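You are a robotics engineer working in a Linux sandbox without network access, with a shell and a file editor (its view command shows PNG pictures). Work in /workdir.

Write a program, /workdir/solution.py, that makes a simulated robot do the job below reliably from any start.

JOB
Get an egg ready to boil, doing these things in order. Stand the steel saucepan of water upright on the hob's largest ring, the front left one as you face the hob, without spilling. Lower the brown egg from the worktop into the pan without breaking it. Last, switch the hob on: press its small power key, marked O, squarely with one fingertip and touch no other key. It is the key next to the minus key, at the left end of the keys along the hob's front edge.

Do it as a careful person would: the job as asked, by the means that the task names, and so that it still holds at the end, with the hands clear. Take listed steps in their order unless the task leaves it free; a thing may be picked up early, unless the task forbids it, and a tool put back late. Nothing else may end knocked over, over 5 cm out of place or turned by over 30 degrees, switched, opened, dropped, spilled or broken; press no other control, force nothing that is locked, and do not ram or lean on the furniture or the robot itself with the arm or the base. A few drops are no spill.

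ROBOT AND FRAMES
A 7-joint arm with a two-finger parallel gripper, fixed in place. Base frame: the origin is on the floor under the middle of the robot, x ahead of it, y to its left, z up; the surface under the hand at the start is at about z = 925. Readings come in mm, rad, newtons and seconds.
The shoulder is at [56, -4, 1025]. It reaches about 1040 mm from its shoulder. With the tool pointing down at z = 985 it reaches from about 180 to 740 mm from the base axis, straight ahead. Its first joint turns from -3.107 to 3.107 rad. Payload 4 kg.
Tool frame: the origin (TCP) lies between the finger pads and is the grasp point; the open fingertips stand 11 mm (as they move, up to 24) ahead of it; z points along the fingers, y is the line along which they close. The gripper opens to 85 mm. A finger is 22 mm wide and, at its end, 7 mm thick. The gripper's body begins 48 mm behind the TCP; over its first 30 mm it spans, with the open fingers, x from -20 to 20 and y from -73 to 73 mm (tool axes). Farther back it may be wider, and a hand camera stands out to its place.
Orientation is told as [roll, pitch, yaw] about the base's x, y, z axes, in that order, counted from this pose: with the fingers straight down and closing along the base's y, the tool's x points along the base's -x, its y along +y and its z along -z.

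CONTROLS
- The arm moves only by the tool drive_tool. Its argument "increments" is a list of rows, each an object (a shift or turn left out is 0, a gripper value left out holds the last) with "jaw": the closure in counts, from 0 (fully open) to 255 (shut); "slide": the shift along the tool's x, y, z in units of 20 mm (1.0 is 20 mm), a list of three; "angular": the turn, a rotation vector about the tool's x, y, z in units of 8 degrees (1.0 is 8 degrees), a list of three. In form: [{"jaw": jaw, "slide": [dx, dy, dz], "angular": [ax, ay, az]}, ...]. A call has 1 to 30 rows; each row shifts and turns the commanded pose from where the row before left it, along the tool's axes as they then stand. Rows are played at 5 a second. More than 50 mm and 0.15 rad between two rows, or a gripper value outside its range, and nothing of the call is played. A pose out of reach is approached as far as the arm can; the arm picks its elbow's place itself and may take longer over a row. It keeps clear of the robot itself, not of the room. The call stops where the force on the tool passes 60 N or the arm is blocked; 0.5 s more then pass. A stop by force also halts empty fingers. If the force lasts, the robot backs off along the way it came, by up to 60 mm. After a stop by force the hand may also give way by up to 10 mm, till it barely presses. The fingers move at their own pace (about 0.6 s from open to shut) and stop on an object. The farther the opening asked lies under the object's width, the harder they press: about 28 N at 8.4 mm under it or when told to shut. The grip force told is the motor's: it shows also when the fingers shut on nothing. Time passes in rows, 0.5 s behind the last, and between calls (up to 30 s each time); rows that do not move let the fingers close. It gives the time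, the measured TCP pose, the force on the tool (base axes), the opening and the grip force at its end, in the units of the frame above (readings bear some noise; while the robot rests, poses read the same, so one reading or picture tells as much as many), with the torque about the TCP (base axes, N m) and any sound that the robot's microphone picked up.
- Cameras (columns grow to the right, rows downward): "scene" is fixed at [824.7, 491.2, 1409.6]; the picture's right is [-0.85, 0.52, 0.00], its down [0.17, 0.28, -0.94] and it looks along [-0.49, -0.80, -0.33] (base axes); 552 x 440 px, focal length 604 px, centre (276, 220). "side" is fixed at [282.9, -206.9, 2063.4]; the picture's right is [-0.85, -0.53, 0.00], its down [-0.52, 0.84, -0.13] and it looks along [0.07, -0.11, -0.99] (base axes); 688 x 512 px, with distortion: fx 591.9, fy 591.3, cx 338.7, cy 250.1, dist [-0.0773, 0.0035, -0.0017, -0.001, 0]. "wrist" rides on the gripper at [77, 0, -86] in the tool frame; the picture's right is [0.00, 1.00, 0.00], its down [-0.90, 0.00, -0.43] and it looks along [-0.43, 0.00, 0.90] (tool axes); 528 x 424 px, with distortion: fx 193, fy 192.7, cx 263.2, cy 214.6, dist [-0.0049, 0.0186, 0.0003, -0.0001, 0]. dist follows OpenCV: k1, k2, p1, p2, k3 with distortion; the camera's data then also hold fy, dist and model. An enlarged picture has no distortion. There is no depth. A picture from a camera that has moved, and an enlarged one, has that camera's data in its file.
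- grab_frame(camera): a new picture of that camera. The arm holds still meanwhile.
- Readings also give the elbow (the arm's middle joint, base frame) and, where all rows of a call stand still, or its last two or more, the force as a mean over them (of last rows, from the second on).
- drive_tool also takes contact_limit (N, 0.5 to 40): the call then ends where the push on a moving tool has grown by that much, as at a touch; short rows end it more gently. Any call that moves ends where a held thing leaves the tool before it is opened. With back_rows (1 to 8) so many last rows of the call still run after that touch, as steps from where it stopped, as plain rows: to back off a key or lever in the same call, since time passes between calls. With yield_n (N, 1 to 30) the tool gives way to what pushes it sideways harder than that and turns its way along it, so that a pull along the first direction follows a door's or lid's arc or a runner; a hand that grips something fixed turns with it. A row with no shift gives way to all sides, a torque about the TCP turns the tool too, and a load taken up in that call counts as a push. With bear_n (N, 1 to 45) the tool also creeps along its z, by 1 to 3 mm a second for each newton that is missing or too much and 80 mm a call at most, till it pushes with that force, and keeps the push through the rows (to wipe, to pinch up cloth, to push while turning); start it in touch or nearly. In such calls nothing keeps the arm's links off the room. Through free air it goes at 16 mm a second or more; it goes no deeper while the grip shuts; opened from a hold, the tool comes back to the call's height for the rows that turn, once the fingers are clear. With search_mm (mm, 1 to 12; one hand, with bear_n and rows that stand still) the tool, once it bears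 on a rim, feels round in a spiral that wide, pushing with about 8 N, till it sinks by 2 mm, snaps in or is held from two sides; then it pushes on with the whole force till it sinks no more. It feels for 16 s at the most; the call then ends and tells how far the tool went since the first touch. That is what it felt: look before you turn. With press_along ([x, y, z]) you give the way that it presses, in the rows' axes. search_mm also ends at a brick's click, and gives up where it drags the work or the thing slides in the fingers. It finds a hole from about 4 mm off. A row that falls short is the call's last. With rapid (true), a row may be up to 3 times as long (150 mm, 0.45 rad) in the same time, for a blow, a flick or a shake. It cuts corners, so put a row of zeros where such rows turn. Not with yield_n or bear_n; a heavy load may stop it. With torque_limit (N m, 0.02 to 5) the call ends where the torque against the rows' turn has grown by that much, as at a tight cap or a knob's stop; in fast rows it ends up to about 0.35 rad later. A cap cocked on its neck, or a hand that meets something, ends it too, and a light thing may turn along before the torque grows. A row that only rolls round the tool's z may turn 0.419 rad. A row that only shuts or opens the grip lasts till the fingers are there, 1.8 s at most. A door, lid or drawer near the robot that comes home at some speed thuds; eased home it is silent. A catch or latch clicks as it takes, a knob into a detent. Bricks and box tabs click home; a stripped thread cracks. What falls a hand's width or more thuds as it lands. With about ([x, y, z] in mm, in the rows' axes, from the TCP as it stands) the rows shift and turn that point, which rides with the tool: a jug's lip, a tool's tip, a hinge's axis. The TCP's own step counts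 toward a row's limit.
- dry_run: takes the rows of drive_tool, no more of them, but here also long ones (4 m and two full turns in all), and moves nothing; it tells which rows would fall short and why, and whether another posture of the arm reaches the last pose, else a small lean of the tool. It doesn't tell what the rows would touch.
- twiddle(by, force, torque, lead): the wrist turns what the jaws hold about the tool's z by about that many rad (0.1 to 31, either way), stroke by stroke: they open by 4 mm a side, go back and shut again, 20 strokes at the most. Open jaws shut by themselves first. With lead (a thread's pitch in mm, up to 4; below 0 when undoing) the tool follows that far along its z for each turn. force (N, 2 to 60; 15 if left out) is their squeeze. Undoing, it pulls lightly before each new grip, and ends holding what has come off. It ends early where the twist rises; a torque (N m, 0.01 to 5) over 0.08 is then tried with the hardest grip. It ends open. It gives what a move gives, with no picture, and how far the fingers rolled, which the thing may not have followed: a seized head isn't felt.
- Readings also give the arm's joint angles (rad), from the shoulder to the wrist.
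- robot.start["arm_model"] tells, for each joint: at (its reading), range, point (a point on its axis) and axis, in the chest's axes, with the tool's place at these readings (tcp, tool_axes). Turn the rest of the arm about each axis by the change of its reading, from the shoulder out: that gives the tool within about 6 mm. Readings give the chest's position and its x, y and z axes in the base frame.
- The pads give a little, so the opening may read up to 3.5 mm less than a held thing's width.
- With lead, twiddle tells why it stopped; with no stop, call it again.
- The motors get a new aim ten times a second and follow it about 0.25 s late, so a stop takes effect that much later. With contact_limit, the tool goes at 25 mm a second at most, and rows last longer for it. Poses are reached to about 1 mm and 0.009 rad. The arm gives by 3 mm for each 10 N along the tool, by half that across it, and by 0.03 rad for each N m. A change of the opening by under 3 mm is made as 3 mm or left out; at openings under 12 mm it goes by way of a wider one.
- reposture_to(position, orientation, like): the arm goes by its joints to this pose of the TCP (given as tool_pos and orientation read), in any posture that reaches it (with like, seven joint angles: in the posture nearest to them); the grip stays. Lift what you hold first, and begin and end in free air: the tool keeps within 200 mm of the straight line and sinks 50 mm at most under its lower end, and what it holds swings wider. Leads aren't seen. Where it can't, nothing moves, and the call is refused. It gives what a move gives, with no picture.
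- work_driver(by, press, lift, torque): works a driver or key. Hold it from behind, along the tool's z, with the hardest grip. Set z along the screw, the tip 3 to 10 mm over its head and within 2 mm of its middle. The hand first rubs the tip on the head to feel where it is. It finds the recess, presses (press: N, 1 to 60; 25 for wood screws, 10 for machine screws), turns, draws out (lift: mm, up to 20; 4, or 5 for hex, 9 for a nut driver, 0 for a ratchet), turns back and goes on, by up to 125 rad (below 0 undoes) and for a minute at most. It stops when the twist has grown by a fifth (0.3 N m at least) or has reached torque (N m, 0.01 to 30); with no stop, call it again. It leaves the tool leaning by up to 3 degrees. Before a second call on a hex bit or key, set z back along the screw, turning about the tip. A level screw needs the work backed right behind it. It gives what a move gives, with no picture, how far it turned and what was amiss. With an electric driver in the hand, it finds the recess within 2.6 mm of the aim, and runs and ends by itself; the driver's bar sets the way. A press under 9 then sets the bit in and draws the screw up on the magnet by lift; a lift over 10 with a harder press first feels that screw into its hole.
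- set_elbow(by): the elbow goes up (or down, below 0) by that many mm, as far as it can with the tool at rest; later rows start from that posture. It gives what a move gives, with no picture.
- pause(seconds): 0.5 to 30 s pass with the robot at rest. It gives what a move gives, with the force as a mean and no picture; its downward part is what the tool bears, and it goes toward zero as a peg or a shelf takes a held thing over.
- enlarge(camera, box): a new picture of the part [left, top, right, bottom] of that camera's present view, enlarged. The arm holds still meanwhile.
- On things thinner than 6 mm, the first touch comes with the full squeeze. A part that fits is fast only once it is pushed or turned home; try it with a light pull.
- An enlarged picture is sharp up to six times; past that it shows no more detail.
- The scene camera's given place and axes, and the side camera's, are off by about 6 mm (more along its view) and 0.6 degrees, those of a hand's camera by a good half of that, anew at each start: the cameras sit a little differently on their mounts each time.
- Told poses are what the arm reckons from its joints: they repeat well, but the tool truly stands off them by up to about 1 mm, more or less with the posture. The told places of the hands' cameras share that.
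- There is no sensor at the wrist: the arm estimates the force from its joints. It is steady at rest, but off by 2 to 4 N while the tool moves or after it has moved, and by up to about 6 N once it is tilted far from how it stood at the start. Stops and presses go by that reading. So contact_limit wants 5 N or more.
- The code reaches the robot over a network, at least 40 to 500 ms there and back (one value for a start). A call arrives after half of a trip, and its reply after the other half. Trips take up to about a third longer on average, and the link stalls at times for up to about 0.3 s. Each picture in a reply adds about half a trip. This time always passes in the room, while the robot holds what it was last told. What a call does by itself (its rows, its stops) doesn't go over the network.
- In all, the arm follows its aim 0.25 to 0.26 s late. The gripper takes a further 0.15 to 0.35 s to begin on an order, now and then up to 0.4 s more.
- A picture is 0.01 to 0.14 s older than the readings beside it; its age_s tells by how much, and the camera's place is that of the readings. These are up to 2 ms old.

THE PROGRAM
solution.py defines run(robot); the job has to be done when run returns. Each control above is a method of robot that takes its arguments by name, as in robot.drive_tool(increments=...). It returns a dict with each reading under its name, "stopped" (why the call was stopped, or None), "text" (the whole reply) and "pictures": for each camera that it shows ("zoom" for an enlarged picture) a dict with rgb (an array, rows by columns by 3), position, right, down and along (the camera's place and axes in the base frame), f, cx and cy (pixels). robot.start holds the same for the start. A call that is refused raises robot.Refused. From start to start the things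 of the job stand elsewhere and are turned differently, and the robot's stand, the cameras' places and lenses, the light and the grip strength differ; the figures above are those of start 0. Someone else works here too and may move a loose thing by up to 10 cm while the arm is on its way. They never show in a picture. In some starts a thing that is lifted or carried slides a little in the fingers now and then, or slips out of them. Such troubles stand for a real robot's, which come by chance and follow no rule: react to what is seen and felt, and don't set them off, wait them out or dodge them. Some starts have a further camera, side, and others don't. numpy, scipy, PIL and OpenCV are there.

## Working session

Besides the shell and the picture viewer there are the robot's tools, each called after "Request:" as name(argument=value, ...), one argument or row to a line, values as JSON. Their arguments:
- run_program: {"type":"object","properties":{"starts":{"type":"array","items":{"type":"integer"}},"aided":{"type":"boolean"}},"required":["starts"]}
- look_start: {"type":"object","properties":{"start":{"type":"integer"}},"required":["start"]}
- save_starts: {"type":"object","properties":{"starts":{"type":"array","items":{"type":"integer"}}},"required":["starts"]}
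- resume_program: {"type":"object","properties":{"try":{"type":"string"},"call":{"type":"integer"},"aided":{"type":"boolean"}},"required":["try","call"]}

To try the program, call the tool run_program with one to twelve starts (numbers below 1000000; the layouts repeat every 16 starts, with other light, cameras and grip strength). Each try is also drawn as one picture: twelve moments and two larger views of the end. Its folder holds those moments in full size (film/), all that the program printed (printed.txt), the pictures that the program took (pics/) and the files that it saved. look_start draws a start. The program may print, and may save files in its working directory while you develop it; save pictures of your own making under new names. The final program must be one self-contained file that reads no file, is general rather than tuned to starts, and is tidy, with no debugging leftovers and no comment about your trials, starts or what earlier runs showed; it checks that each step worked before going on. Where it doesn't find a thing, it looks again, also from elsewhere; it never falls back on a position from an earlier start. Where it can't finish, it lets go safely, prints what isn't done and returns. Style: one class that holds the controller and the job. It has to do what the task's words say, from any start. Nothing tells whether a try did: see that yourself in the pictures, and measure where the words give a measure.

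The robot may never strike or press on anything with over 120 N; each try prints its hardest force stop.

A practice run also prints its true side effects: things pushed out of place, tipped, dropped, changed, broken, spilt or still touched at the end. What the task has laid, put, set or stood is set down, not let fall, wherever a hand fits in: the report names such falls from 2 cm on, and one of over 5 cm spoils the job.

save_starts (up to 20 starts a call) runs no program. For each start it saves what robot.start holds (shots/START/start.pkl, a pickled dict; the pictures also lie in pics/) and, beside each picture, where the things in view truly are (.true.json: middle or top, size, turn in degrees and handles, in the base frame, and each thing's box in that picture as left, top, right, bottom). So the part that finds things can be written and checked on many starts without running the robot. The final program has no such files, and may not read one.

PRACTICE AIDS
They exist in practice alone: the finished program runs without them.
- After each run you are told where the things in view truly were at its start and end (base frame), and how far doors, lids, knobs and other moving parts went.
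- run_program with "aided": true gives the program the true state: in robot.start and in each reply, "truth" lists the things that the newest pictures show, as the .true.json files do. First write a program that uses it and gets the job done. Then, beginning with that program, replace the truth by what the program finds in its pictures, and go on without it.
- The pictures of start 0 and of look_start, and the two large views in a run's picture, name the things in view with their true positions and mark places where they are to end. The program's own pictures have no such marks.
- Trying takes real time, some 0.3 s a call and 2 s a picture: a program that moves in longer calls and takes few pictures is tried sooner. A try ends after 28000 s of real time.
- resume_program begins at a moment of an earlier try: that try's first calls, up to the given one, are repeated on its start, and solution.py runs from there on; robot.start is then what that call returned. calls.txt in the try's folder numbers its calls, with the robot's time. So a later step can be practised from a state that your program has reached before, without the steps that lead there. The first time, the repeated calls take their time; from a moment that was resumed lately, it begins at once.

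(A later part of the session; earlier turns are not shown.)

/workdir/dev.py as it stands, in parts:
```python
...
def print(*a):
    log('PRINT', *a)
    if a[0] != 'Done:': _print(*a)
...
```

Request:
run_program(
  starts=[7,14],
  aided=true,
)

```text
start 7: the program ran to its end; ended at 143 s after 70 calls; force stops 0; side effects: none; picture: runs/019_start7/film.png
truly, at the start (base frame, mm): saucepan middle [530.0, -304.0, 986.0], turned -135.0 degrees; hob front left ring top [290.0, -647.0, 931.0], turned -135.0 degrees; egg middle [307.0, -302.0, 945.0], turned 33.0 degrees; hob power key middle [158.0, -540.0, 931.0], slid to -0.0 (shut 0.0, open 2.0)
truly, at the end (base frame, mm): saucepan middle [234.0, -701.0, 992.0], turned -136.0 degrees; hob front left ring top [290.0, -647.0, 931.0], turned -135.0 degrees; egg middle [298.0, -668.0, 956.0], turned -70.0 degrees; hob power key middle [158.0, -540.0, 931.0], slid to -0.0 (shut 0.0, open 2.0); hob minus key middle [130.0, -568.0, 931.0], slid to -0.0 (shut 0.0, open 2.0); hob plus key middle [102.0, -597.0, 931.0], slid to -0.0 (shut 0.0, open 2.0); hob one zone key middle [60.0, -639.0, 931.0], slid to -0.0 (shut 0.0, open 2.0); hob two zone key middle [31.0, -668.0, 931.0], slid to -0.0 (shut 0.0, open 2.0); hob three zone key middle [3.0, -696.0, 931.0], slid to -0.0 (shut 0.0, open 2.0); hob four zone key middle [-25.0, -724.0, 931.0], slid to -0.0 (shut 0.0, open 2.0); cutlery drawer middle [143.0, -727.0, 787.0], slid to 0.0 (shut 0.0, open 410.0)
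truly, parts that move: hob power key slides from 0 (shut) to 2 (open) mm: -0 at the start, -0 to 1.2 on the way, -0 at the end; hob plus key slides from 0 (shut) to 2 (open) mm: -0 at the start, -0 to -0 on the way, -0 at the end; hob minus key slides from 0 (shut) to 2 (open) mm: -0 at the start, -0 to -0 on the way, -0 at the end; hob one zone key slides from 0 (shut) to 2 (open) mm: -0 at the start, -0 to -0 on the way, -0 at the end; hob two zone key slides from 0 (shut) to 2 (open) mm: -0 at the start, -0 to -0 on the way, -0 at the end; hob three zone key slides from 0 (shut) to 2 (open) mm: -0 at the start, -0 to -0 on the way, -0 at the end; hob four zone key slides from 0 (shut) to 2 (open) mm: -0 at the start, -0 to -0 on the way, -0 at the end; cutlery drawer slides from 0 (shut) to 410 (open) mm: 0 at the start, 0 to 0 on the way, 0 at the end
['scene', 'wrist']
Done: standing the saucepan on the ring
Done: lowering the egg into the pan
Done: switching the hob on

start 14: the program ran to its end; ended at 143 s after 74 calls; force stops 0; side effects: none; picture: runs/019_start14/film.png
truly, at the start (base frame, mm): saucepan middle [588.0, -227.0, 986.0], turned 124.0 degrees; hob front left ring top [361.0, -647.0, 931.0], turned -135.0 degrees; egg middle [415.0, -336.0, 945.0], turned 6.0 degrees; hob power key middle [229.0, -540.0, 931.0], slid to -0.0 (shut 0.0, open 2.0)
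truly, at the end (base frame, mm): saucepan middle [412.0, -583.0, 992.0], turned 53.0 degrees; hob front left ring top [361.0, -647.0, 931.0], turned -135.0 degrees; egg middle [376.0, -661.0, 956.0], turned -64.0 degrees; hob power key middle [229.0, -540.0, 931.0], slid to -0.0 (shut 0.0, open 2.0); hob minus key middle [201.0, -568.0, 931.0], slid to -0.0 (shut 0.0, open 2.0); hob plus key middle [173.0, -597.0, 931.0], slid to -0.0 (shut 0.0, open 2.0); hob one zone key middle [130.0, -639.0, 931.0], slid to -0.0 (shut 0.0, open 2.0); hob two zone key middle [102.0, -667.0, 931.0], slid to -0.0 (shut 0.0, open 2.0); hob three zone key middle [74.0, -696.0, 931.0], slid to -0.0 (shut 0.0, open 2.0); hob four zone key middle [45.0, -724.0, 931.0], slid to -0.0 (shut 0.0, open 2.0)
truly, parts that move: hob power key slides from 0 (shut) to 2 (open) mm: -0 at the start, -0 to 0.9 on the way, -0 at the end; hob minus key slides from 0 (shut) to 2 (open) mm: -0 at the start, -0 to -0 on the way, -0 at the end; hob plus key slides from 0 (shut) to 2 (open) mm: -0 at the start, -0 to -0 on the way, -0 at the end; hob one zone key slides from 0 (shut) to 2 (open) mm: -0 at the start, -0 to -0 on the way, -0 at the end; hob two zone key slides from 0 (shut) to 2 (open) mm: -0 at the start, -0 to -0 on the way, -0 at the end; hob three zone key slides from 0 (shut) to 2 (open) mm: -0 at the start, -0 to -0 on the way, -0 at the end; hob four zone key slides from 0 (shut) to 2 (open) mm: -0 at the start, -0 to -0 on the way, -0 at the end; kettle switch turns from 0 (shut) to 14 (open) degrees: 0 at the start, 0 to 0 on the way, 0 at the end
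['wrist']
Done: standing the saucepan on the ring
Done: lowering the egg into the pan
Done: switching the hob on
```

```bash
cd /workdir && cp main.py solution.py && cmp solution.py runs/017_start52012/solution.py && echo identical; grep -n -i "truth\|open(\|pickle\|trial" solution.py; python3 -c "print([n%16 for n in [204800,311122,420003,535557,640007,750008,860009,970010,180011,290003]])"
```

```text
identical
[0, 2, 3, 5, 7, 8, 9, 10, 11, 3]
```

Request:
run_program(
  starts=[204800,311122,420003,535557,640007,750008,860009,970010,180011,290003],
)

```text
start 204800: the program ran to its end; ended at 140 s after 68 calls; force stops 0; side effects: none; picture: runs/020_start204800/film.png
truly, at the start (base frame, mm): saucepan middle [629.0, -240.0, 986.0], turned 40.0 degrees; hob front left ring top [290.0, -647.0, 931.0], turned -135.0 degrees; egg middle [396.0, -236.0, 945.0], turned 176.0 degrees; hob power key middle [158.0, -540.0, 931.0], slid to -0.0 (shut 0.0, open 2.0); hob minus key middle [130.0, -569.0, 931.0], slid to -0.0 (shut 0.0, open 2.0)
truly, at the end (base frame, mm): saucepan middle [347.0, -604.0, 992.0], turned 36.0 degrees; hob front left ring top [290.0, -647.0, 931.0], turned -135.0 degrees; egg middle [292.0, -667.0, 956.0], turned 110.0 degrees; hob power key middle [158.0, -540.0, 931.0], slid to -0.0 (shut 0.0, open 2.0); hob minus key middle [130.0, -569.0, 931.0], slid to -0.0 (shut 0.0, open 2.0); hob plus key middle [102.0, -597.0, 931.0], slid to -0.0 (shut 0.0, open 2.0); hob one zone key middle [59.0, -639.0, 931.0], slid to -0.0 (shut 0.0, open 2.0); hob two zone key middle [31.0, -668.0, 931.0], slid to -0.0 (shut 0.0, open 2.0); hob three zone key middle [3.0, -696.0, 931.0], slid to -0.0 (shut 0.0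, open 2.0); hob four zone key middle [-25.0, -724.0, 931.0], slid to -0.0 (shut 0.0, open 2.0); cutlery drawer middle [142.0, -727.0, 787.0], slid to 0.0 (shut 0.0, open 410.0)
truly, parts that move: hob power key slides from 0 (shut) to 2 (open) mm: -0 at the start, -0 to 0.7 on the way, -0 at the end; hob minus key slides from 0 (shut) to 2 (open) mm: -0 at the start, -0 to -0 on the way, -0 at the end; hob plus key slides from 0 (shut) to 2 (open) mm: -0 at the start, -0 to -0 on the way, -0 at the end; hob one zone key slides from 0 (shut) to 2 (open) mm: -0 at the start, -0 to -0 on the way, -0 at the end; hob two zone key slides from 0 (shut) to 2 (open) mm: -0 at the start, -0 to -0 on the way, -0 at the end; hob three zone key slides from 0 (shut) to 2 (open) mm: -0 at the start, -0 to -0 on the way, -0 at the end; hob four zone key slides from 0 (shut) to 2 (open) mm: -0 at the start, -0 to -0 on the way, -0 at the end; cutlery drawer slides from 0 (shut) to 410 (open) mm: 0 at the start, 0 to 0 on the way, 0 at the end
Done: standing the saucepan on the ring
Done: lowering the egg into the pan
Done: switching the hob on

start 311122: the program ran to its end; ended at 135 s after 68 calls; force stops 0; side effects: none; picture: runs/020_start311122/film.png
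truly, at the start (base frame, mm): saucepan middle [493.0, -341.0, 986.0], turned -135.0 degrees; hob front left ring top [290.0, -647.0, 931.0], turned -135.0 degrees; egg middle [297.0, -365.0, 945.0], turned -141.0 degrees; hob power key middle [158.0, -540.0, 931.0], slid to -0.0 (shut 0.0, open 2.0); hob minus key middle [130.0, -568.0, 931.0], slid to -0.0 (shut 0.0, open 2.0); hob plus key middle [102.0, -597.0, 931.0], slid to -0.0 (shut 0.0, open 2.0); hob one zone key middle [60.0, -639.0, 931.0], slid to -0.0 (shut 0.0, open 2.0); hob two zone key middle [31.0, -668.0, 931.0], slid to -0.0 (shut 0.0, open 2.0)
truly, at the end (base frame, mm): saucepan middle [235.0, -702.0, 992.0], turned -136.0 degrees; hob front left ring top [290.0, -647.0, 931.0], turned -135.0 degrees; egg middle [298.0, -666.0, 956.0], turned -72.0 degrees; hob power key middle [158.0, -540.0, 931.0], slid to -0.0 (shut 0.0, open 2.0); hob minus key middle [130.0, -568.0, 931.0], slid to -0.0 (shut 0.0, open 2.0); hob plus key middle [102.0, -597.0, 931.0], slid to -0.0 (shut 0.0, open 2.0); hob one zone key middle [60.0, -639.0, 931.0], slid to -0.0 (shut 0.0, open 2.0); hob two zone key middle [31.0, -668.0, 931.0], slid to -0.0 (shut 0.0, open 2.0); hob three zone key middle [3.0, -696.0, 931.0], slid to -0.0 (shut 0.0, open 2.0); hob four zone key middle [-25.0, -724.0, 931.0], slid to -0.0 (shut 0.0, open 2.0); cutlery drawer middle [143.0, -727.0, 787.0], slid to 0.0 (shut 0.0, open 410.0)
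truly, parts that move: hob power key slides from 0 (shut) to 2 (open) mm: -0 at the start, -0 to 1.2 on the way, -0 at the end; hob minus key slides from 0 (shut) to 2 (open) mm: -0 at the start, -0 to -0 on the way, -0 at the end; hob plus key slides from 0 (shut) to 2 (open) mm: -0 at the start, -0 to -0 on the way, -0 at the end; hob one zone key slides from 0 (shut) to 2 (open) mm: -0 at the start, -0 to -0 on the way, -0 at the end; hob two zone key slides from 0 (shut) to 2 (open) mm: -0 at the start, -0 to -0 on the way, -0 at the end; hob three zone key slides from 0 (shut) to 2 (open) mm: -0 at the start, -0 to -0 on the way, -0 at the end; hob four zone key slides from 0 (shut) to 2 (open) mm: -0 at the start, -0 to -0 on the way, -0 at the end; cutlery drawer slides from 0 (shut) to 410 (open) mm: 0 at the start, 0 to 0 on the way, 0 at the end
Done: standing the saucepan on the ring
Done: lowering the egg into the pan
Done: switching the hob on

start 420003: the program ran to its end; ended at 135 s after 69 calls; force stops 0; side effects: none; picture: runs/020_start420003/film.png
truly, at the start (base frame, mm): saucepan middle [473.0, -407.0, 986.0], turned 36.0 degrees; hob front left ring top [255.0, -682.0, 931.0], turned -135.0 degrees; egg middle [241.0, -350.0, 945.0], turned 33.0 degrees; hob power key middle [123.0, -576.0, 931.0], slid to -0.0 (shut 0.0, open 2.0)
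truly, at the end (base frame, mm): saucepan middle [303.0, -620.0, 992.0], turned 54.0 degrees; hob front left ring top [255.0, -682.0, 931.0], turned -135.0 degrees; egg middle [268.0, -703.0, 956.0], turned 105.0 degrees; hob power key middle [123.0, -576.0, 931.0], slid to -0.0 (shut 0.0, open 2.0); hob minus key middle [95.0, -604.0, 931.0], slid to -0.0 (shut 0.0, open 2.0); hob plus key middle [67.0, -632.0, 931.0], slid to -0.0 (shut 0.0, open 2.0); hob one zone key middle [24.0, -675.0, 931.0], slid to -0.0 (shut 0.0, open 2.0); hob two zone key middle [-4.0, -703.0, 931.0], slid to -0.0 (shut 0.0, open 2.0); hob three zone key middle [-32.0, -731.0, 931.0], slid to -0.0 (shut 0.0, open 2.0); hob four zone key middle [-61.0, -759.0, 931.0], slid to -0.0 (shut 0.0, open 2.0); cutlery drawer middle [107.0, -763.0, 787.0], slid to 0.0 (shut 0.0, open 410.0)
truly, parts that move: hob power key slides from 0 (shut) to 2 (open) mm: -0 at the start, -0 to 1 on the way, -0 at the end; hob minus key slides from 0 (shut) to 2 (open) mm: -0 at the start, -0 to -0 on the way, -0 at the end; hob plus key slides from 0 (shut) to 2 (open) mm: -0 at the start, -0 to -0 on the way, -0 at the end; hob one zone key slides from 0 (shut) to 2 (open) mm: -0 at the start, -0 to -0 on the way, -0 at the end; hob two zone key slides from 0 (shut) to 2 (open) mm: -0 at the start, -0 to -0 on the way, -0 at the end; hob three zone key slides from 0 (shut) to 2 (open) mm: -0 at the start, -0 to -0 on the way, -0 at the end; hob four zone key slides from 0 (shut) to 2 (open) mm: -0 at the start, -0 to -0 on the way, -0 at the end; cutlery drawer slides from 0 (shut) to 410 (open) mm: 0 at the start, 0 to 0 on the way, 0 at the end
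Done: standing the saucepan on the ring
Done: lowering the egg into the pan
Done: switching the hob on

start 535557: the program ran to its end; ended at 147 s after 68 calls; force stops 0; side effects: none; picture: runs/020_start535557/film.png
truly, at the start (base frame, mm): saucepan middle [562.0, -320.0, 986.0], turned -146.0 degrees; hob front left ring top [325.0, -612.0, 931.0], turned -135.0 degrees; egg middle [376.0, -236.0, 945.0], turned 64.0 degrees; hob power key middle [194.0, -505.0, 931.0], slid to -0.0 (shut 0.0, open 2.0)
truly, at the end (base frame, mm): saucepan middle [277.0, -671.0, 992.0], turned -131.0 degrees; hob front left ring top [325.0, -612.0, 931.0], turned -135.0 degrees; egg middle [333.0, -631.0, 956.0], turned 113.0 degrees; hob power key middle [194.0, -505.0, 931.0], slid to -0.0 (shut 0.0, open 2.0); hob minus key middle [165.0, -533.0, 931.0], slid to -0.0 (shut 0.0, open 2.0); hob plus key middle [137.0, -561.0, 931.0], slid to -0.0 (shut 0.0, open 2.0); hob one zone key middle [95.0, -604.0, 931.0], slid to -0.0 (shut 0.0, open 2.0); hob two zone key middle [66.0, -632.0, 931.0], slid to -0.0 (shut 0.0, open 2.0); hob three zone key middle [38.0, -660.0, 931.0], slid to -0.0 (shut 0.0, open 2.0); hob four zone key middle [10.0, -689.0, 931.0], slid to -0.0 (shut 0.0, open 2.0)
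truly, parts that move: hob power key slides from 0 (shut) to 2 (open) mm: -0 at the start, -0 to 1.4 on the way, -0 at the end; hob minus key slides from 0 (shut) to 2 (open) mm: -0 at the start, -0 to -0 on the way, -0 at the end; hob plus key slides from 0 (shut) to 2 (open) mm: -0 at the start, -0 to -0 on the way, -0 at the end; hob one zone key slides from 0 (shut) to 2 (open) mm: -0 at the start, -0 to -0 on the way, -0 at the end; hob two zone key slides from 0 (shut) to 2 (open) mm: -0 at the start, -0 to -0 on the way, -0 at the end; hob three zone key slides from 0 (shut) to 2 (open) mm: -0 at the start, -0 to -0 on the way, -0 at the end; hob four zone key slides from 0 (shut) to 2 (open) mm: -0 at the start, -0 to -0 on the way, -0 at the end; cutlery drawer slides from 0 (shut) to 410 (open) mm: 0 at the start, 0 to 0 on the way, 0 at the end
Done: standing the saucepan on the ring
Done: lowering the egg into the pan
Done: switching the hob on

start 640007: the program ran to its end; ended at 151 s after 71 calls; force stops 0; side effects: none; picture: runs/020_start640007/film.png
truly, at the start (base frame, mm): saucepan middle [530.0, -304.0, 986.0], turned -135.0 degrees; hob front left ring top [290.0, -647.0, 931.0], turned -135.0 degrees; egg middle [307.0, -302.0, 945.0], turned 33.0 degrees; hob power key middle [158.0, -540.0, 931.0], slid to -0.0 (shut 0.0, open 2.0); hob minus key middle [130.0, -568.0, 931.0], slid to -0.0 (shut 0.0, open 2.0)
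truly, at the end (base frame, mm): saucepan middle [236.0, -701.0, 992.0], turned -136.0 degrees; hob front left ring top [290.0, -647.0, 931.0], turned -135.0 degrees; egg middle [301.0, -669.0, 956.0], turned -70.0 degrees; hob power key middle [158.0, -540.0, 931.0], slid to -0.0 (shut 0.0, open 2.0); hob minus key middle [130.0, -568.0, 931.0], slid to -0.0 (shut 0.0, open 2.0); hob plus key middle [102.0, -597.0, 931.0], slid to -0.0 (shut 0.0, open 2.0); hob one zone key middle [60.0, -639.0, 931.0], slid to -0.0 (shut 0.0, open 2.0); hob two zone key middle [31.0, -668.0, 931.0], slid to -0.0 (shut 0.0, open 2.0); hob three zone key middle [3.0, -696.0, 931.0], slid to -0.0 (shut 0.0, open 2.0); hob four zone key middle [-25.0, -724.0, 931.0], slid to -0.0 (shut 0.0, open 2.0); cutlery drawer middle [143.0, -727.0, 787.0], slid to 0.0 (shut 0.0, open 410.0)
truly, parts that move: hob power key slides from 0 (shut) to 2 (open) mm: -0 at the start, -0 to 1.4 on the way, -0 at the end; hob minus key slides from 0 (shut) to 2 (open) mm: -0 at the start, -0 to -0 on the way, -0 at the end; hob plus key slides from 0 (shut) to 2 (open) mm: -0 at the start, -0 to -0 on the way, -0 at the end; hob one zone key slides from 0 (shut) to 2 (open) mm: -0 at the start, -0 to -0 on the way, -0 at the end; hob two zone key slides from 0 (shut) to 2 (open) mm: -0 at the start, -0 to -0 on the way, -0 at the end; hob three zone key slides from 0 (shut) to 2 (open) mm: -0 at the start, -0 to -0 on the way, -0 at the end; hob four zone key slides from 0 (shut) to 2 (open) mm: -0 at the start, -0 to -0 on the way, -0 at the end; cutlery drawer slides from 0 (shut) to 410 (open) mm: 0 at the start, 0 to 0 on the way, 0 at the end
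Done: standing the saucepan on the ring
Done: lowering the egg into the pan
Done: switching the hob on

start 750008: the program ran to its end; ended at 157 s after 70 calls; force stops 0; side effects: none; picture: runs/020_start750008/film.png
truly, at the start (base frame, mm): saucepan middle [540.0, -295.0, 986.0], turned -135.0 degrees; hob front left ring top [290.0, -647.0, 931.0], turned -135.0 degrees; egg middle [306.0, -358.0, 945.0], turned -22.0 degrees; hob power key middle [158.0, -540.0, 931.0], slid to -0.0 (shut 0.0, open 2.0)
truly, at the end (base frame, mm): saucepan middle [232.0, -700.0, 992.0], turned -137.0 degrees; hob front left ring top [290.0, -647.0, 931.0], turned -135.0 degrees; egg middle [294.0, -665.0, 956.0], turned -68.0 degrees; hob power key middle [158.0, -540.0, 931.0], slid to -0.0 (shut 0.0, open 2.0); hob minus key middle [130.0, -569.0, 931.0], slid to -0.0 (shut 0.0, open 2.0); hob plus key middle [102.0, -597.0, 931.0], slid to -0.0 (shut 0.0, open 2.0); hob one zone key middle [59.0, -639.0, 931.0], slid to -0.0 (shut 0.0, open 2.0); hob two zone key middle [31.0, -668.0, 931.0], slid to -0.0 (shut 0.0, open 2.0); hob three zone key middle [3.0, -696.0, 931.0], slid to -0.0 (shut 0.0, open 2.0); hob four zone key middle [-25.0, -724.0, 931.0], slid to -0.0 (shut 0.0, open 2.0); cutlery drawer middle [142.0, -727.0, 787.0], slid to 0.0 (shut 0.0, open 410.0)
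truly, parts that move: hob power key slides from 0 (shut) to 2 (open) mm: -0 at the start, -0 to 1.3 on the way, -0 at the end; hob minus key slides from 0 (shut) to 2 (open) mm: -0 at the start, -0 to -0 on the way, -0 at the end; hob plus key slides from 0 (shut) to 2 (open) mm: -0 at the start, -0 to -0 on the way, -0 at the end; hob one zone key slides from 0 (shut) to 2 (open) mm: -0 at the start, -0 to -0 on the way, -0 at the end; hob two zone key slides from 0 (shut) to 2 (open) mm: -0 at the start, -0 to -0 on the way, -0 at the end; hob three zone key slides from 0 (shut) to 2 (open) mm: -0 at the start, -0 to -0 on the way, -0 at the end; hob four zone key slides from 0 (shut) to 2 (open) mm: -0 at the start, -0 to -0 on the way, -0 at the end; cutlery drawer slides from 0 (shut) to 410 (open) mm: 0 at the start, 0 to 0 on the way, 0 at the end
Done: standing the saucepan on the ring
Done: lowering the egg into the pan
Done: switching the hob on

start 860009: the program ran to its end; ended at 141 s after 68 calls; force stops 0; side effects: none; picture: runs/020_start860009/film.png
truly, at the start (base frame, mm): saucepan middle [469.0, -379.0, 986.0], turned -128.0 degrees; hob front left ring top [290.0, -647.0, 931.0], turned -135.0 degrees; egg middle [304.0, -285.0, 945.0], turned 99.0 degrees; hob power key middle [158.0, -540.0, 931.0], slid to -0.0 (shut 0.0, open 2.0)
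truly, at the end (base frame, mm): saucepan middle [244.0, -705.0, 992.0], turned -126.0 degrees; hob front left ring top [290.0, -647.0, 931.0], turned -135.0 degrees; egg middle [297.0, -662.0, 956.0], turned 114.0 degrees; hob power key middle [158.0, -540.0, 931.0], slid to -0.0 (shut 0.0, open 2.0); hob minus key middle [130.0, -569.0, 931.0], slid to -0.0 (shut 0.0, open 2.0); hob plus key middle [102.0, -597.0, 931.0], slid to -0.0 (shut 0.0, open 2.0); hob one zone key middle [59.0, -639.0, 931.0], slid to -0.0 (shut 0.0, open 2.0); hob two zone key middle [31.0, -668.0, 931.0], slid to -0.0 (shut 0.0, open 2.0); hob three zone key middle [3.0, -696.0, 931.0], slid to -0.0 (shut 0.0, open 2.0); hob four zone key middle [-25.0, -724.0, 931.0], slid to -0.0 (shut 0.0, open 2.0); cutlery drawer middle [142.0, -727.0, 787.0], slid to 0.0 (shut 0.0, open 410.0)
truly, parts that move: hob power key slides from 0 (shut) to 2 (open) mm: -0 at the start, -0 to 1.1 on the way, -0 at the end; hob minus key slides from 0 (shut) to 2 (open) mm: -0 at the start, -0 to -0 on the way, -0 at the end; hob plus key slides from 0 (shut) to 2 (open) mm: -0 at the start, -0 to -0 on the way, -0 at the end; hob one zone key slides from 0 (shut) to 2 (open) mm: -0 at the start, -0 to -0 on the way, -0 at the end; hob two zone key slides from 0 (shut) to 2 (open) mm: -0 at the start, -0 to -0 on the way, -0 at the end; hob three zone key slides from 0 (shut) to 2 (open) mm: -0 at the start, -0 to -0 on the way, -0 at the end; hob four zone key slides from 0 (shut) to 2 (open) mm: -0 at the start, -0 to -0 on the way, -0 at the end; cutlery drawer slides from 0 (shut) to 410 (open) mm: 0 at the start, 0 to 0 on the way, 0 at the end
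Done: standing the saucepan on the ring
Done: lowering the egg into the pan
Done: switching the hob on

start 970010: the program ran to its end; ended at 156 s after 70 calls; force stops 0; side effects: none; picture: runs/020_start970010/film.png
truly, at the start (base frame, mm): saucepan middle [526.0, -207.0, 986.0], turned 136.0 degrees; hob front left ring top [254.0, -612.0, 931.0], turned -135.0 degrees; egg middle [253.0, -267.0, 945.0], turned 151.0 degrees; hob power key middle [123.0, -505.0, 931.0], slid to -0.0 (shut 0.0, open 2.0); hob minus key middle [95.0, -533.0, 931.0], slid to -0.0 (shut 0.0, open 2.0); hob plus key middle [66.0, -561.0, 931.0], slid to -0.0 (shut 0.0, open 2.0); hob one zone key middle [24.0, -604.0, 931.0], slid to -0.0 (shut 0.0, open 2.0); hob two zone key middle [-4.0, -632.0, 931.0], slid to -0.0 (shut 0.0, open 2.0); hob three zone key middle [-33.0, -660.0, 931.0], slid to -0.0 (shut 0.0, open 2.0)
truly, at the end (base frame, mm): saucepan middle [308.0, -556.0, 992.0], turned 47.0 degrees; hob front left ring top [254.0, -612.0, 931.0], turned -135.0 degrees; egg middle [265.0, -630.0, 956.0], turned 115.0 degrees; hob power key middle [123.0, -505.0, 931.0], slid to -0.0 (shut 0.0, open 2.0); hob minus key middle [95.0, -533.0, 931.0], slid to -0.0 (shut 0.0, open 2.0); hob plus key middle [66.0, -561.0, 931.0], slid to -0.0 (shut 0.0, open 2.0); hob one zone key middle [24.0, -604.0, 931.0], slid to -0.0 (shut 0.0, open 2.0); hob two zone key middle [-4.0, -632.0, 931.0], slid to -0.0 (shut 0.0, open 2.0); hob three zone key middle [-33.0, -660.0, 931.0], slid to -0.0 (shut 0.0, open 2.0); hob four zone key middle [-61.0, -689.0, 931.0], slid to -0.0 (shut 0.0, open 2.0); cutlery drawer middle [107.0, -692.0, 787.0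], slid to 0.0 (shut 0.0, open 410.0)
truly, parts that move: hob power key slides from 0 (shut) to 2 (open) mm: -0 at the start, -0 to 1.1 on the way, -0 at the end; hob minus key slides from 0 (shut) to 2 (open) mm: -0 at the start, -0 to -0 on the way, -0 at the end; hob plus key slides from 0 (shut) to 2 (open) mm: -0 at the start, -0 to -0 on the way, -0 at the end; hob one zone key slides from 0 (shut) to 2 (open) mm: -0 at the start, -0 to -0 on the way, -0 at the end; hob two zone key slides from 0 (shut) to 2 (open) mm: -0 at the start, -0 to -0 on the way, -0 at the end; hob three zone key slides from 0 (shut) to 2 (open) mm: -0 at the start, -0 to -0 on the way, -0 at the end; hob four zone key slides from 0 (shut) to 2 (open) mm: -0 at the start, -0 to -0 on the way, -0 at the end; cutlery drawer slides from 0 (shut) to 410 (open) mm: 0 at the start, 0 to 0 on the way, 0 at the end
Done: standing the saucepan on the ring
Done: lowering the egg into the pan
Done: switching the hob on

start 180011: the program ran to its end; ended at 155 s after 71 calls; force stops 0; side effects: none; picture: runs/020_start180011/film.png
truly, at the start (base frame, mm): saucepan middle [465.0, -272.0, 986.0], turned 49.0 degrees; hob front left ring top [254.0, -612.0, 931.0], turned -135.0 degrees; egg middle [228.0, -298.0, 945.0], turned 30.0 degrees; hob power key middle [123.0, -505.0, 931.0], slid to -0.0 (shut 0.0, open 2.0)
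truly, at the end (base frame, mm): saucepan middle [306.0, -559.0, 992.0], turned 46.0 degrees; hob front left ring top [254.0, -612.0, 931.0], turned -135.0 degrees; egg middle [259.0, -634.0, 956.0], turned 105.0 degrees; hob power key middle [123.0, -505.0, 931.0], slid to -0.0 (shut 0.0, open 2.0); hob minus key middle [95.0, -533.0, 931.0], slid to -0.0 (shut 0.0, open 2.0); hob plus key middle [66.0, -561.0, 931.0], slid to -0.0 (shut 0.0, open 2.0); hob one zone key middle [24.0, -604.0, 931.0], slid to -0.0 (shut 0.0, open 2.0); hob two zone key middle [-4.0, -632.0, 931.0], slid to -0.0 (shut 0.0, open 2.0); hob three zone key middle [-33.0, -660.0, 931.0], slid to -0.0 (shut 0.0, open 2.0); hob four zone key middle [-61.0, -689.0, 931.0], slid to -0.0 (shut 0.0, open 2.0); cutlery drawer middle [107.0, -692.0, 787.0], slid to 0.0 (shut 0.0, open 410.0)
truly, parts that move: hob power key slides from 0 (shut) to 2 (open) mm: -0 at the start, -0 to 1.1 on the way, -0 at the end; hob minus key slides from 0 (shut) to 2 (open) mm: -0 at the start, -0 to -0 on the way, -0 at the end; hob plus key slides from 0 (shut) to 2 (open) mm: -0 at the start, -0 to -0 on the way, -0 at the end; hob one zone key slides from 0 (shut) to 2 (open) mm: -0 at the start, -0 to -0 on the way, -0 at the end; hob two zone key slides from 0 (shut) to 2 (open) mm: -0 at the start, -0 to -0 on the way, -0 at the end; hob three zone key slides from 0 (shut) to 2 (open) mm: -0 at the start, -0 to -0 on the way, -0 at the end; hob four zone key slides from 0 (shut) to 2 (open) mm: -0 at the start, -0 to -0 on the way, -0 at the end; cutlery drawer slides from 0 (shut) to 410 (open) mm: 0 at the start, 0 to 0 on the way, 0 at the end
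Done: standing the saucepan on the ring
Done: lowering the egg into the pan
Done: switching the hob on

start 290003: the program ran to its end; ended at 153 s after 71 calls; force stops 0; side effects: none; picture: runs/020_start290003/film.png
truly, at the start (base frame, mm): saucepan middle [473.0, -407.0, 986.0], turned 36.0 degrees; hob front left ring top [255.0, -682.0, 931.0], turned -135.0 degrees; egg middle [241.0, -350.0, 945.0], turned 33.0 degrees; hob power key middle [123.0, -576.0, 931.0], slid to -0.0 (shut 0.0, open 2.0); hob minus key middle [95.0, -604.0, 931.0], slid to -0.0 (shut 0.0, open 2.0); hob plus key middle [67.0, -632.0, 931.0], slid to -0.0 (shut 0.0, open 2.0); hob one zone key middle [24.0, -675.0, 931.0], slid to -0.0 (shut 0.0, open 2.0)
truly, at the end (base frame, mm): saucepan middle [303.0, -620.0, 992.0], turned 54.0 degrees; hob front left ring top [255.0, -682.0, 931.0], turned -135.0 degrees; egg middle [268.0, -702.0, 956.0], turned 104.0 degrees; hob power key middle [123.0, -576.0, 931.0], slid to -0.0 (shut 0.0, open 2.0); hob minus key middle [95.0, -604.0, 931.0], slid to -0.0 (shut 0.0, open 2.0); hob plus key middle [67.0, -632.0, 931.0], slid to -0.0 (shut 0.0, open 2.0); hob one zone key middle [24.0, -675.0, 931.0], slid to -0.0 (shut 0.0, open 2.0); hob two zone key middle [-4.0, -703.0, 931.0], slid to -0.0 (shut 0.0, open 2.0); hob three zone key middle [-32.0, -731.0, 931.0], slid to -0.0 (shut 0.0, open 2.0); hob four zone key middle [-61.0, -759.0, 931.0], slid to -0.0 (shut 0.0, open 2.0)
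truly, parts that move: hob power key slides from 0 (shut) to 2 (open) mm: -0 at the start, -0 to 1.1 on the way, -0 at the end; hob minus key slides from 0 (shut) to 2 (open) mm: -0 at the start, -0 to -0 on the way, -0 at the end; hob plus key slides from 0 (shut) to 2 (open) mm: -0 at the start, -0 to -0 on the way, -0 at the end; hob one zone key slides from 0 (shut) to 2 (open) mm: -0 at the start, -0 to -0 on the way, -0 at the end; hob two zone key slides from 0 (shut) to 2 (open) mm: -0 at the start, -0 to -0 on the way, -0 at the end; hob three zone key slides from 0 (shut) to 2 (open) mm: -0 at the start, -0 to -0 on the way, -0 at the end; hob four zone key slides from 0 (shut) to 2 (open) mm: -0 at the start, -0 to -0 on the way, -0 at the end; cutlery drawer slides from 0 (shut) to 410 (open) mm: 0 at the start, 0 to 0 on the way, 0 at the end
Done: standing the saucepan on the ring
Done: lowering the egg into the pan
Done: switching the hob on
```

```bash
cd /workdir && python3 - <<'E'
import numpy as np,cv2
D={204800:(347,-604,36,290,-647,292,-667),311122:(235,-702,-136,290,-647,298,-666),420003:(303,-620,54,255,-682,268,-703),535557:(277,-671,-131,325,-612,333,-631),640007:(236,-701,-136,290,-647,301,-669),750008:(232,-700,-137,290,-647,294,-665),860009:(244,-705,-126,290,-647,297,-662),970010:(308,-556,47,254,-612,265,-630),180011:(306,-559,46,254,-612,259,-634),290003:(303,-620,54,255,-682,268,-702)}
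ims=[]
for k,(x,y,a,rx,ry,ex,ey) in D.items():
    c=complex(x,y)-76*np.exp(1j*np.radians(a))
    print(k,'pan off ring %.1f'%abs(c-complex(rx,ry)),'egg off pan %.1f'%abs(c-complex(ex,ey)))
    f=cv2.imread('runs/020_start%d/film.png'%k)[600:1000,705:1215]
    f=cv2.resize(f,(300,235)); cv2.putText(f,str(k),(5,20),0,0.7,(0,255,255),2); ims.append(f)
cv2.imwrite('tmp/a.png',np.vstack([np.hstack(ims[i:i+5]) for i in (0,5)]))
E
cmp solution.py runs/020_start204800/solution.py && echo "final file is the one that ran"
```

```text
204800 pan off ring 4.8 egg off pan 19.4
311122 pan off ring 2.2 egg off pan 18.7
420003 pan off ring 3.4 egg off pan 23.6
535557 pan off ring 2.5 egg off pan 18.4
640007 pan off ring 1.4 egg off pan 23.2
750008 pan off ring 2.7 egg off pan 18.0
860009 pan off ring 3.7 egg off pan 20.3
970010 pan off ring 2.2 egg off pan 20.4
180011 pan off ring 1.8 egg off pan 21.1
290003 pan off ring 3.4 egg off pan 22.7
final file is the one that ran
```

View /workdir/tmp/a.png

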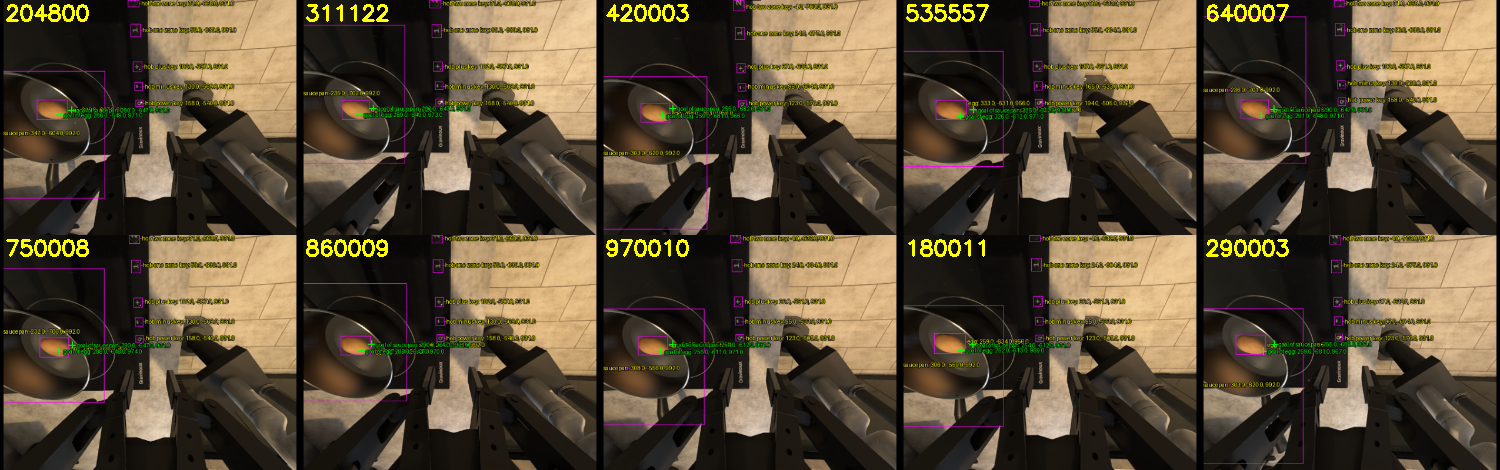

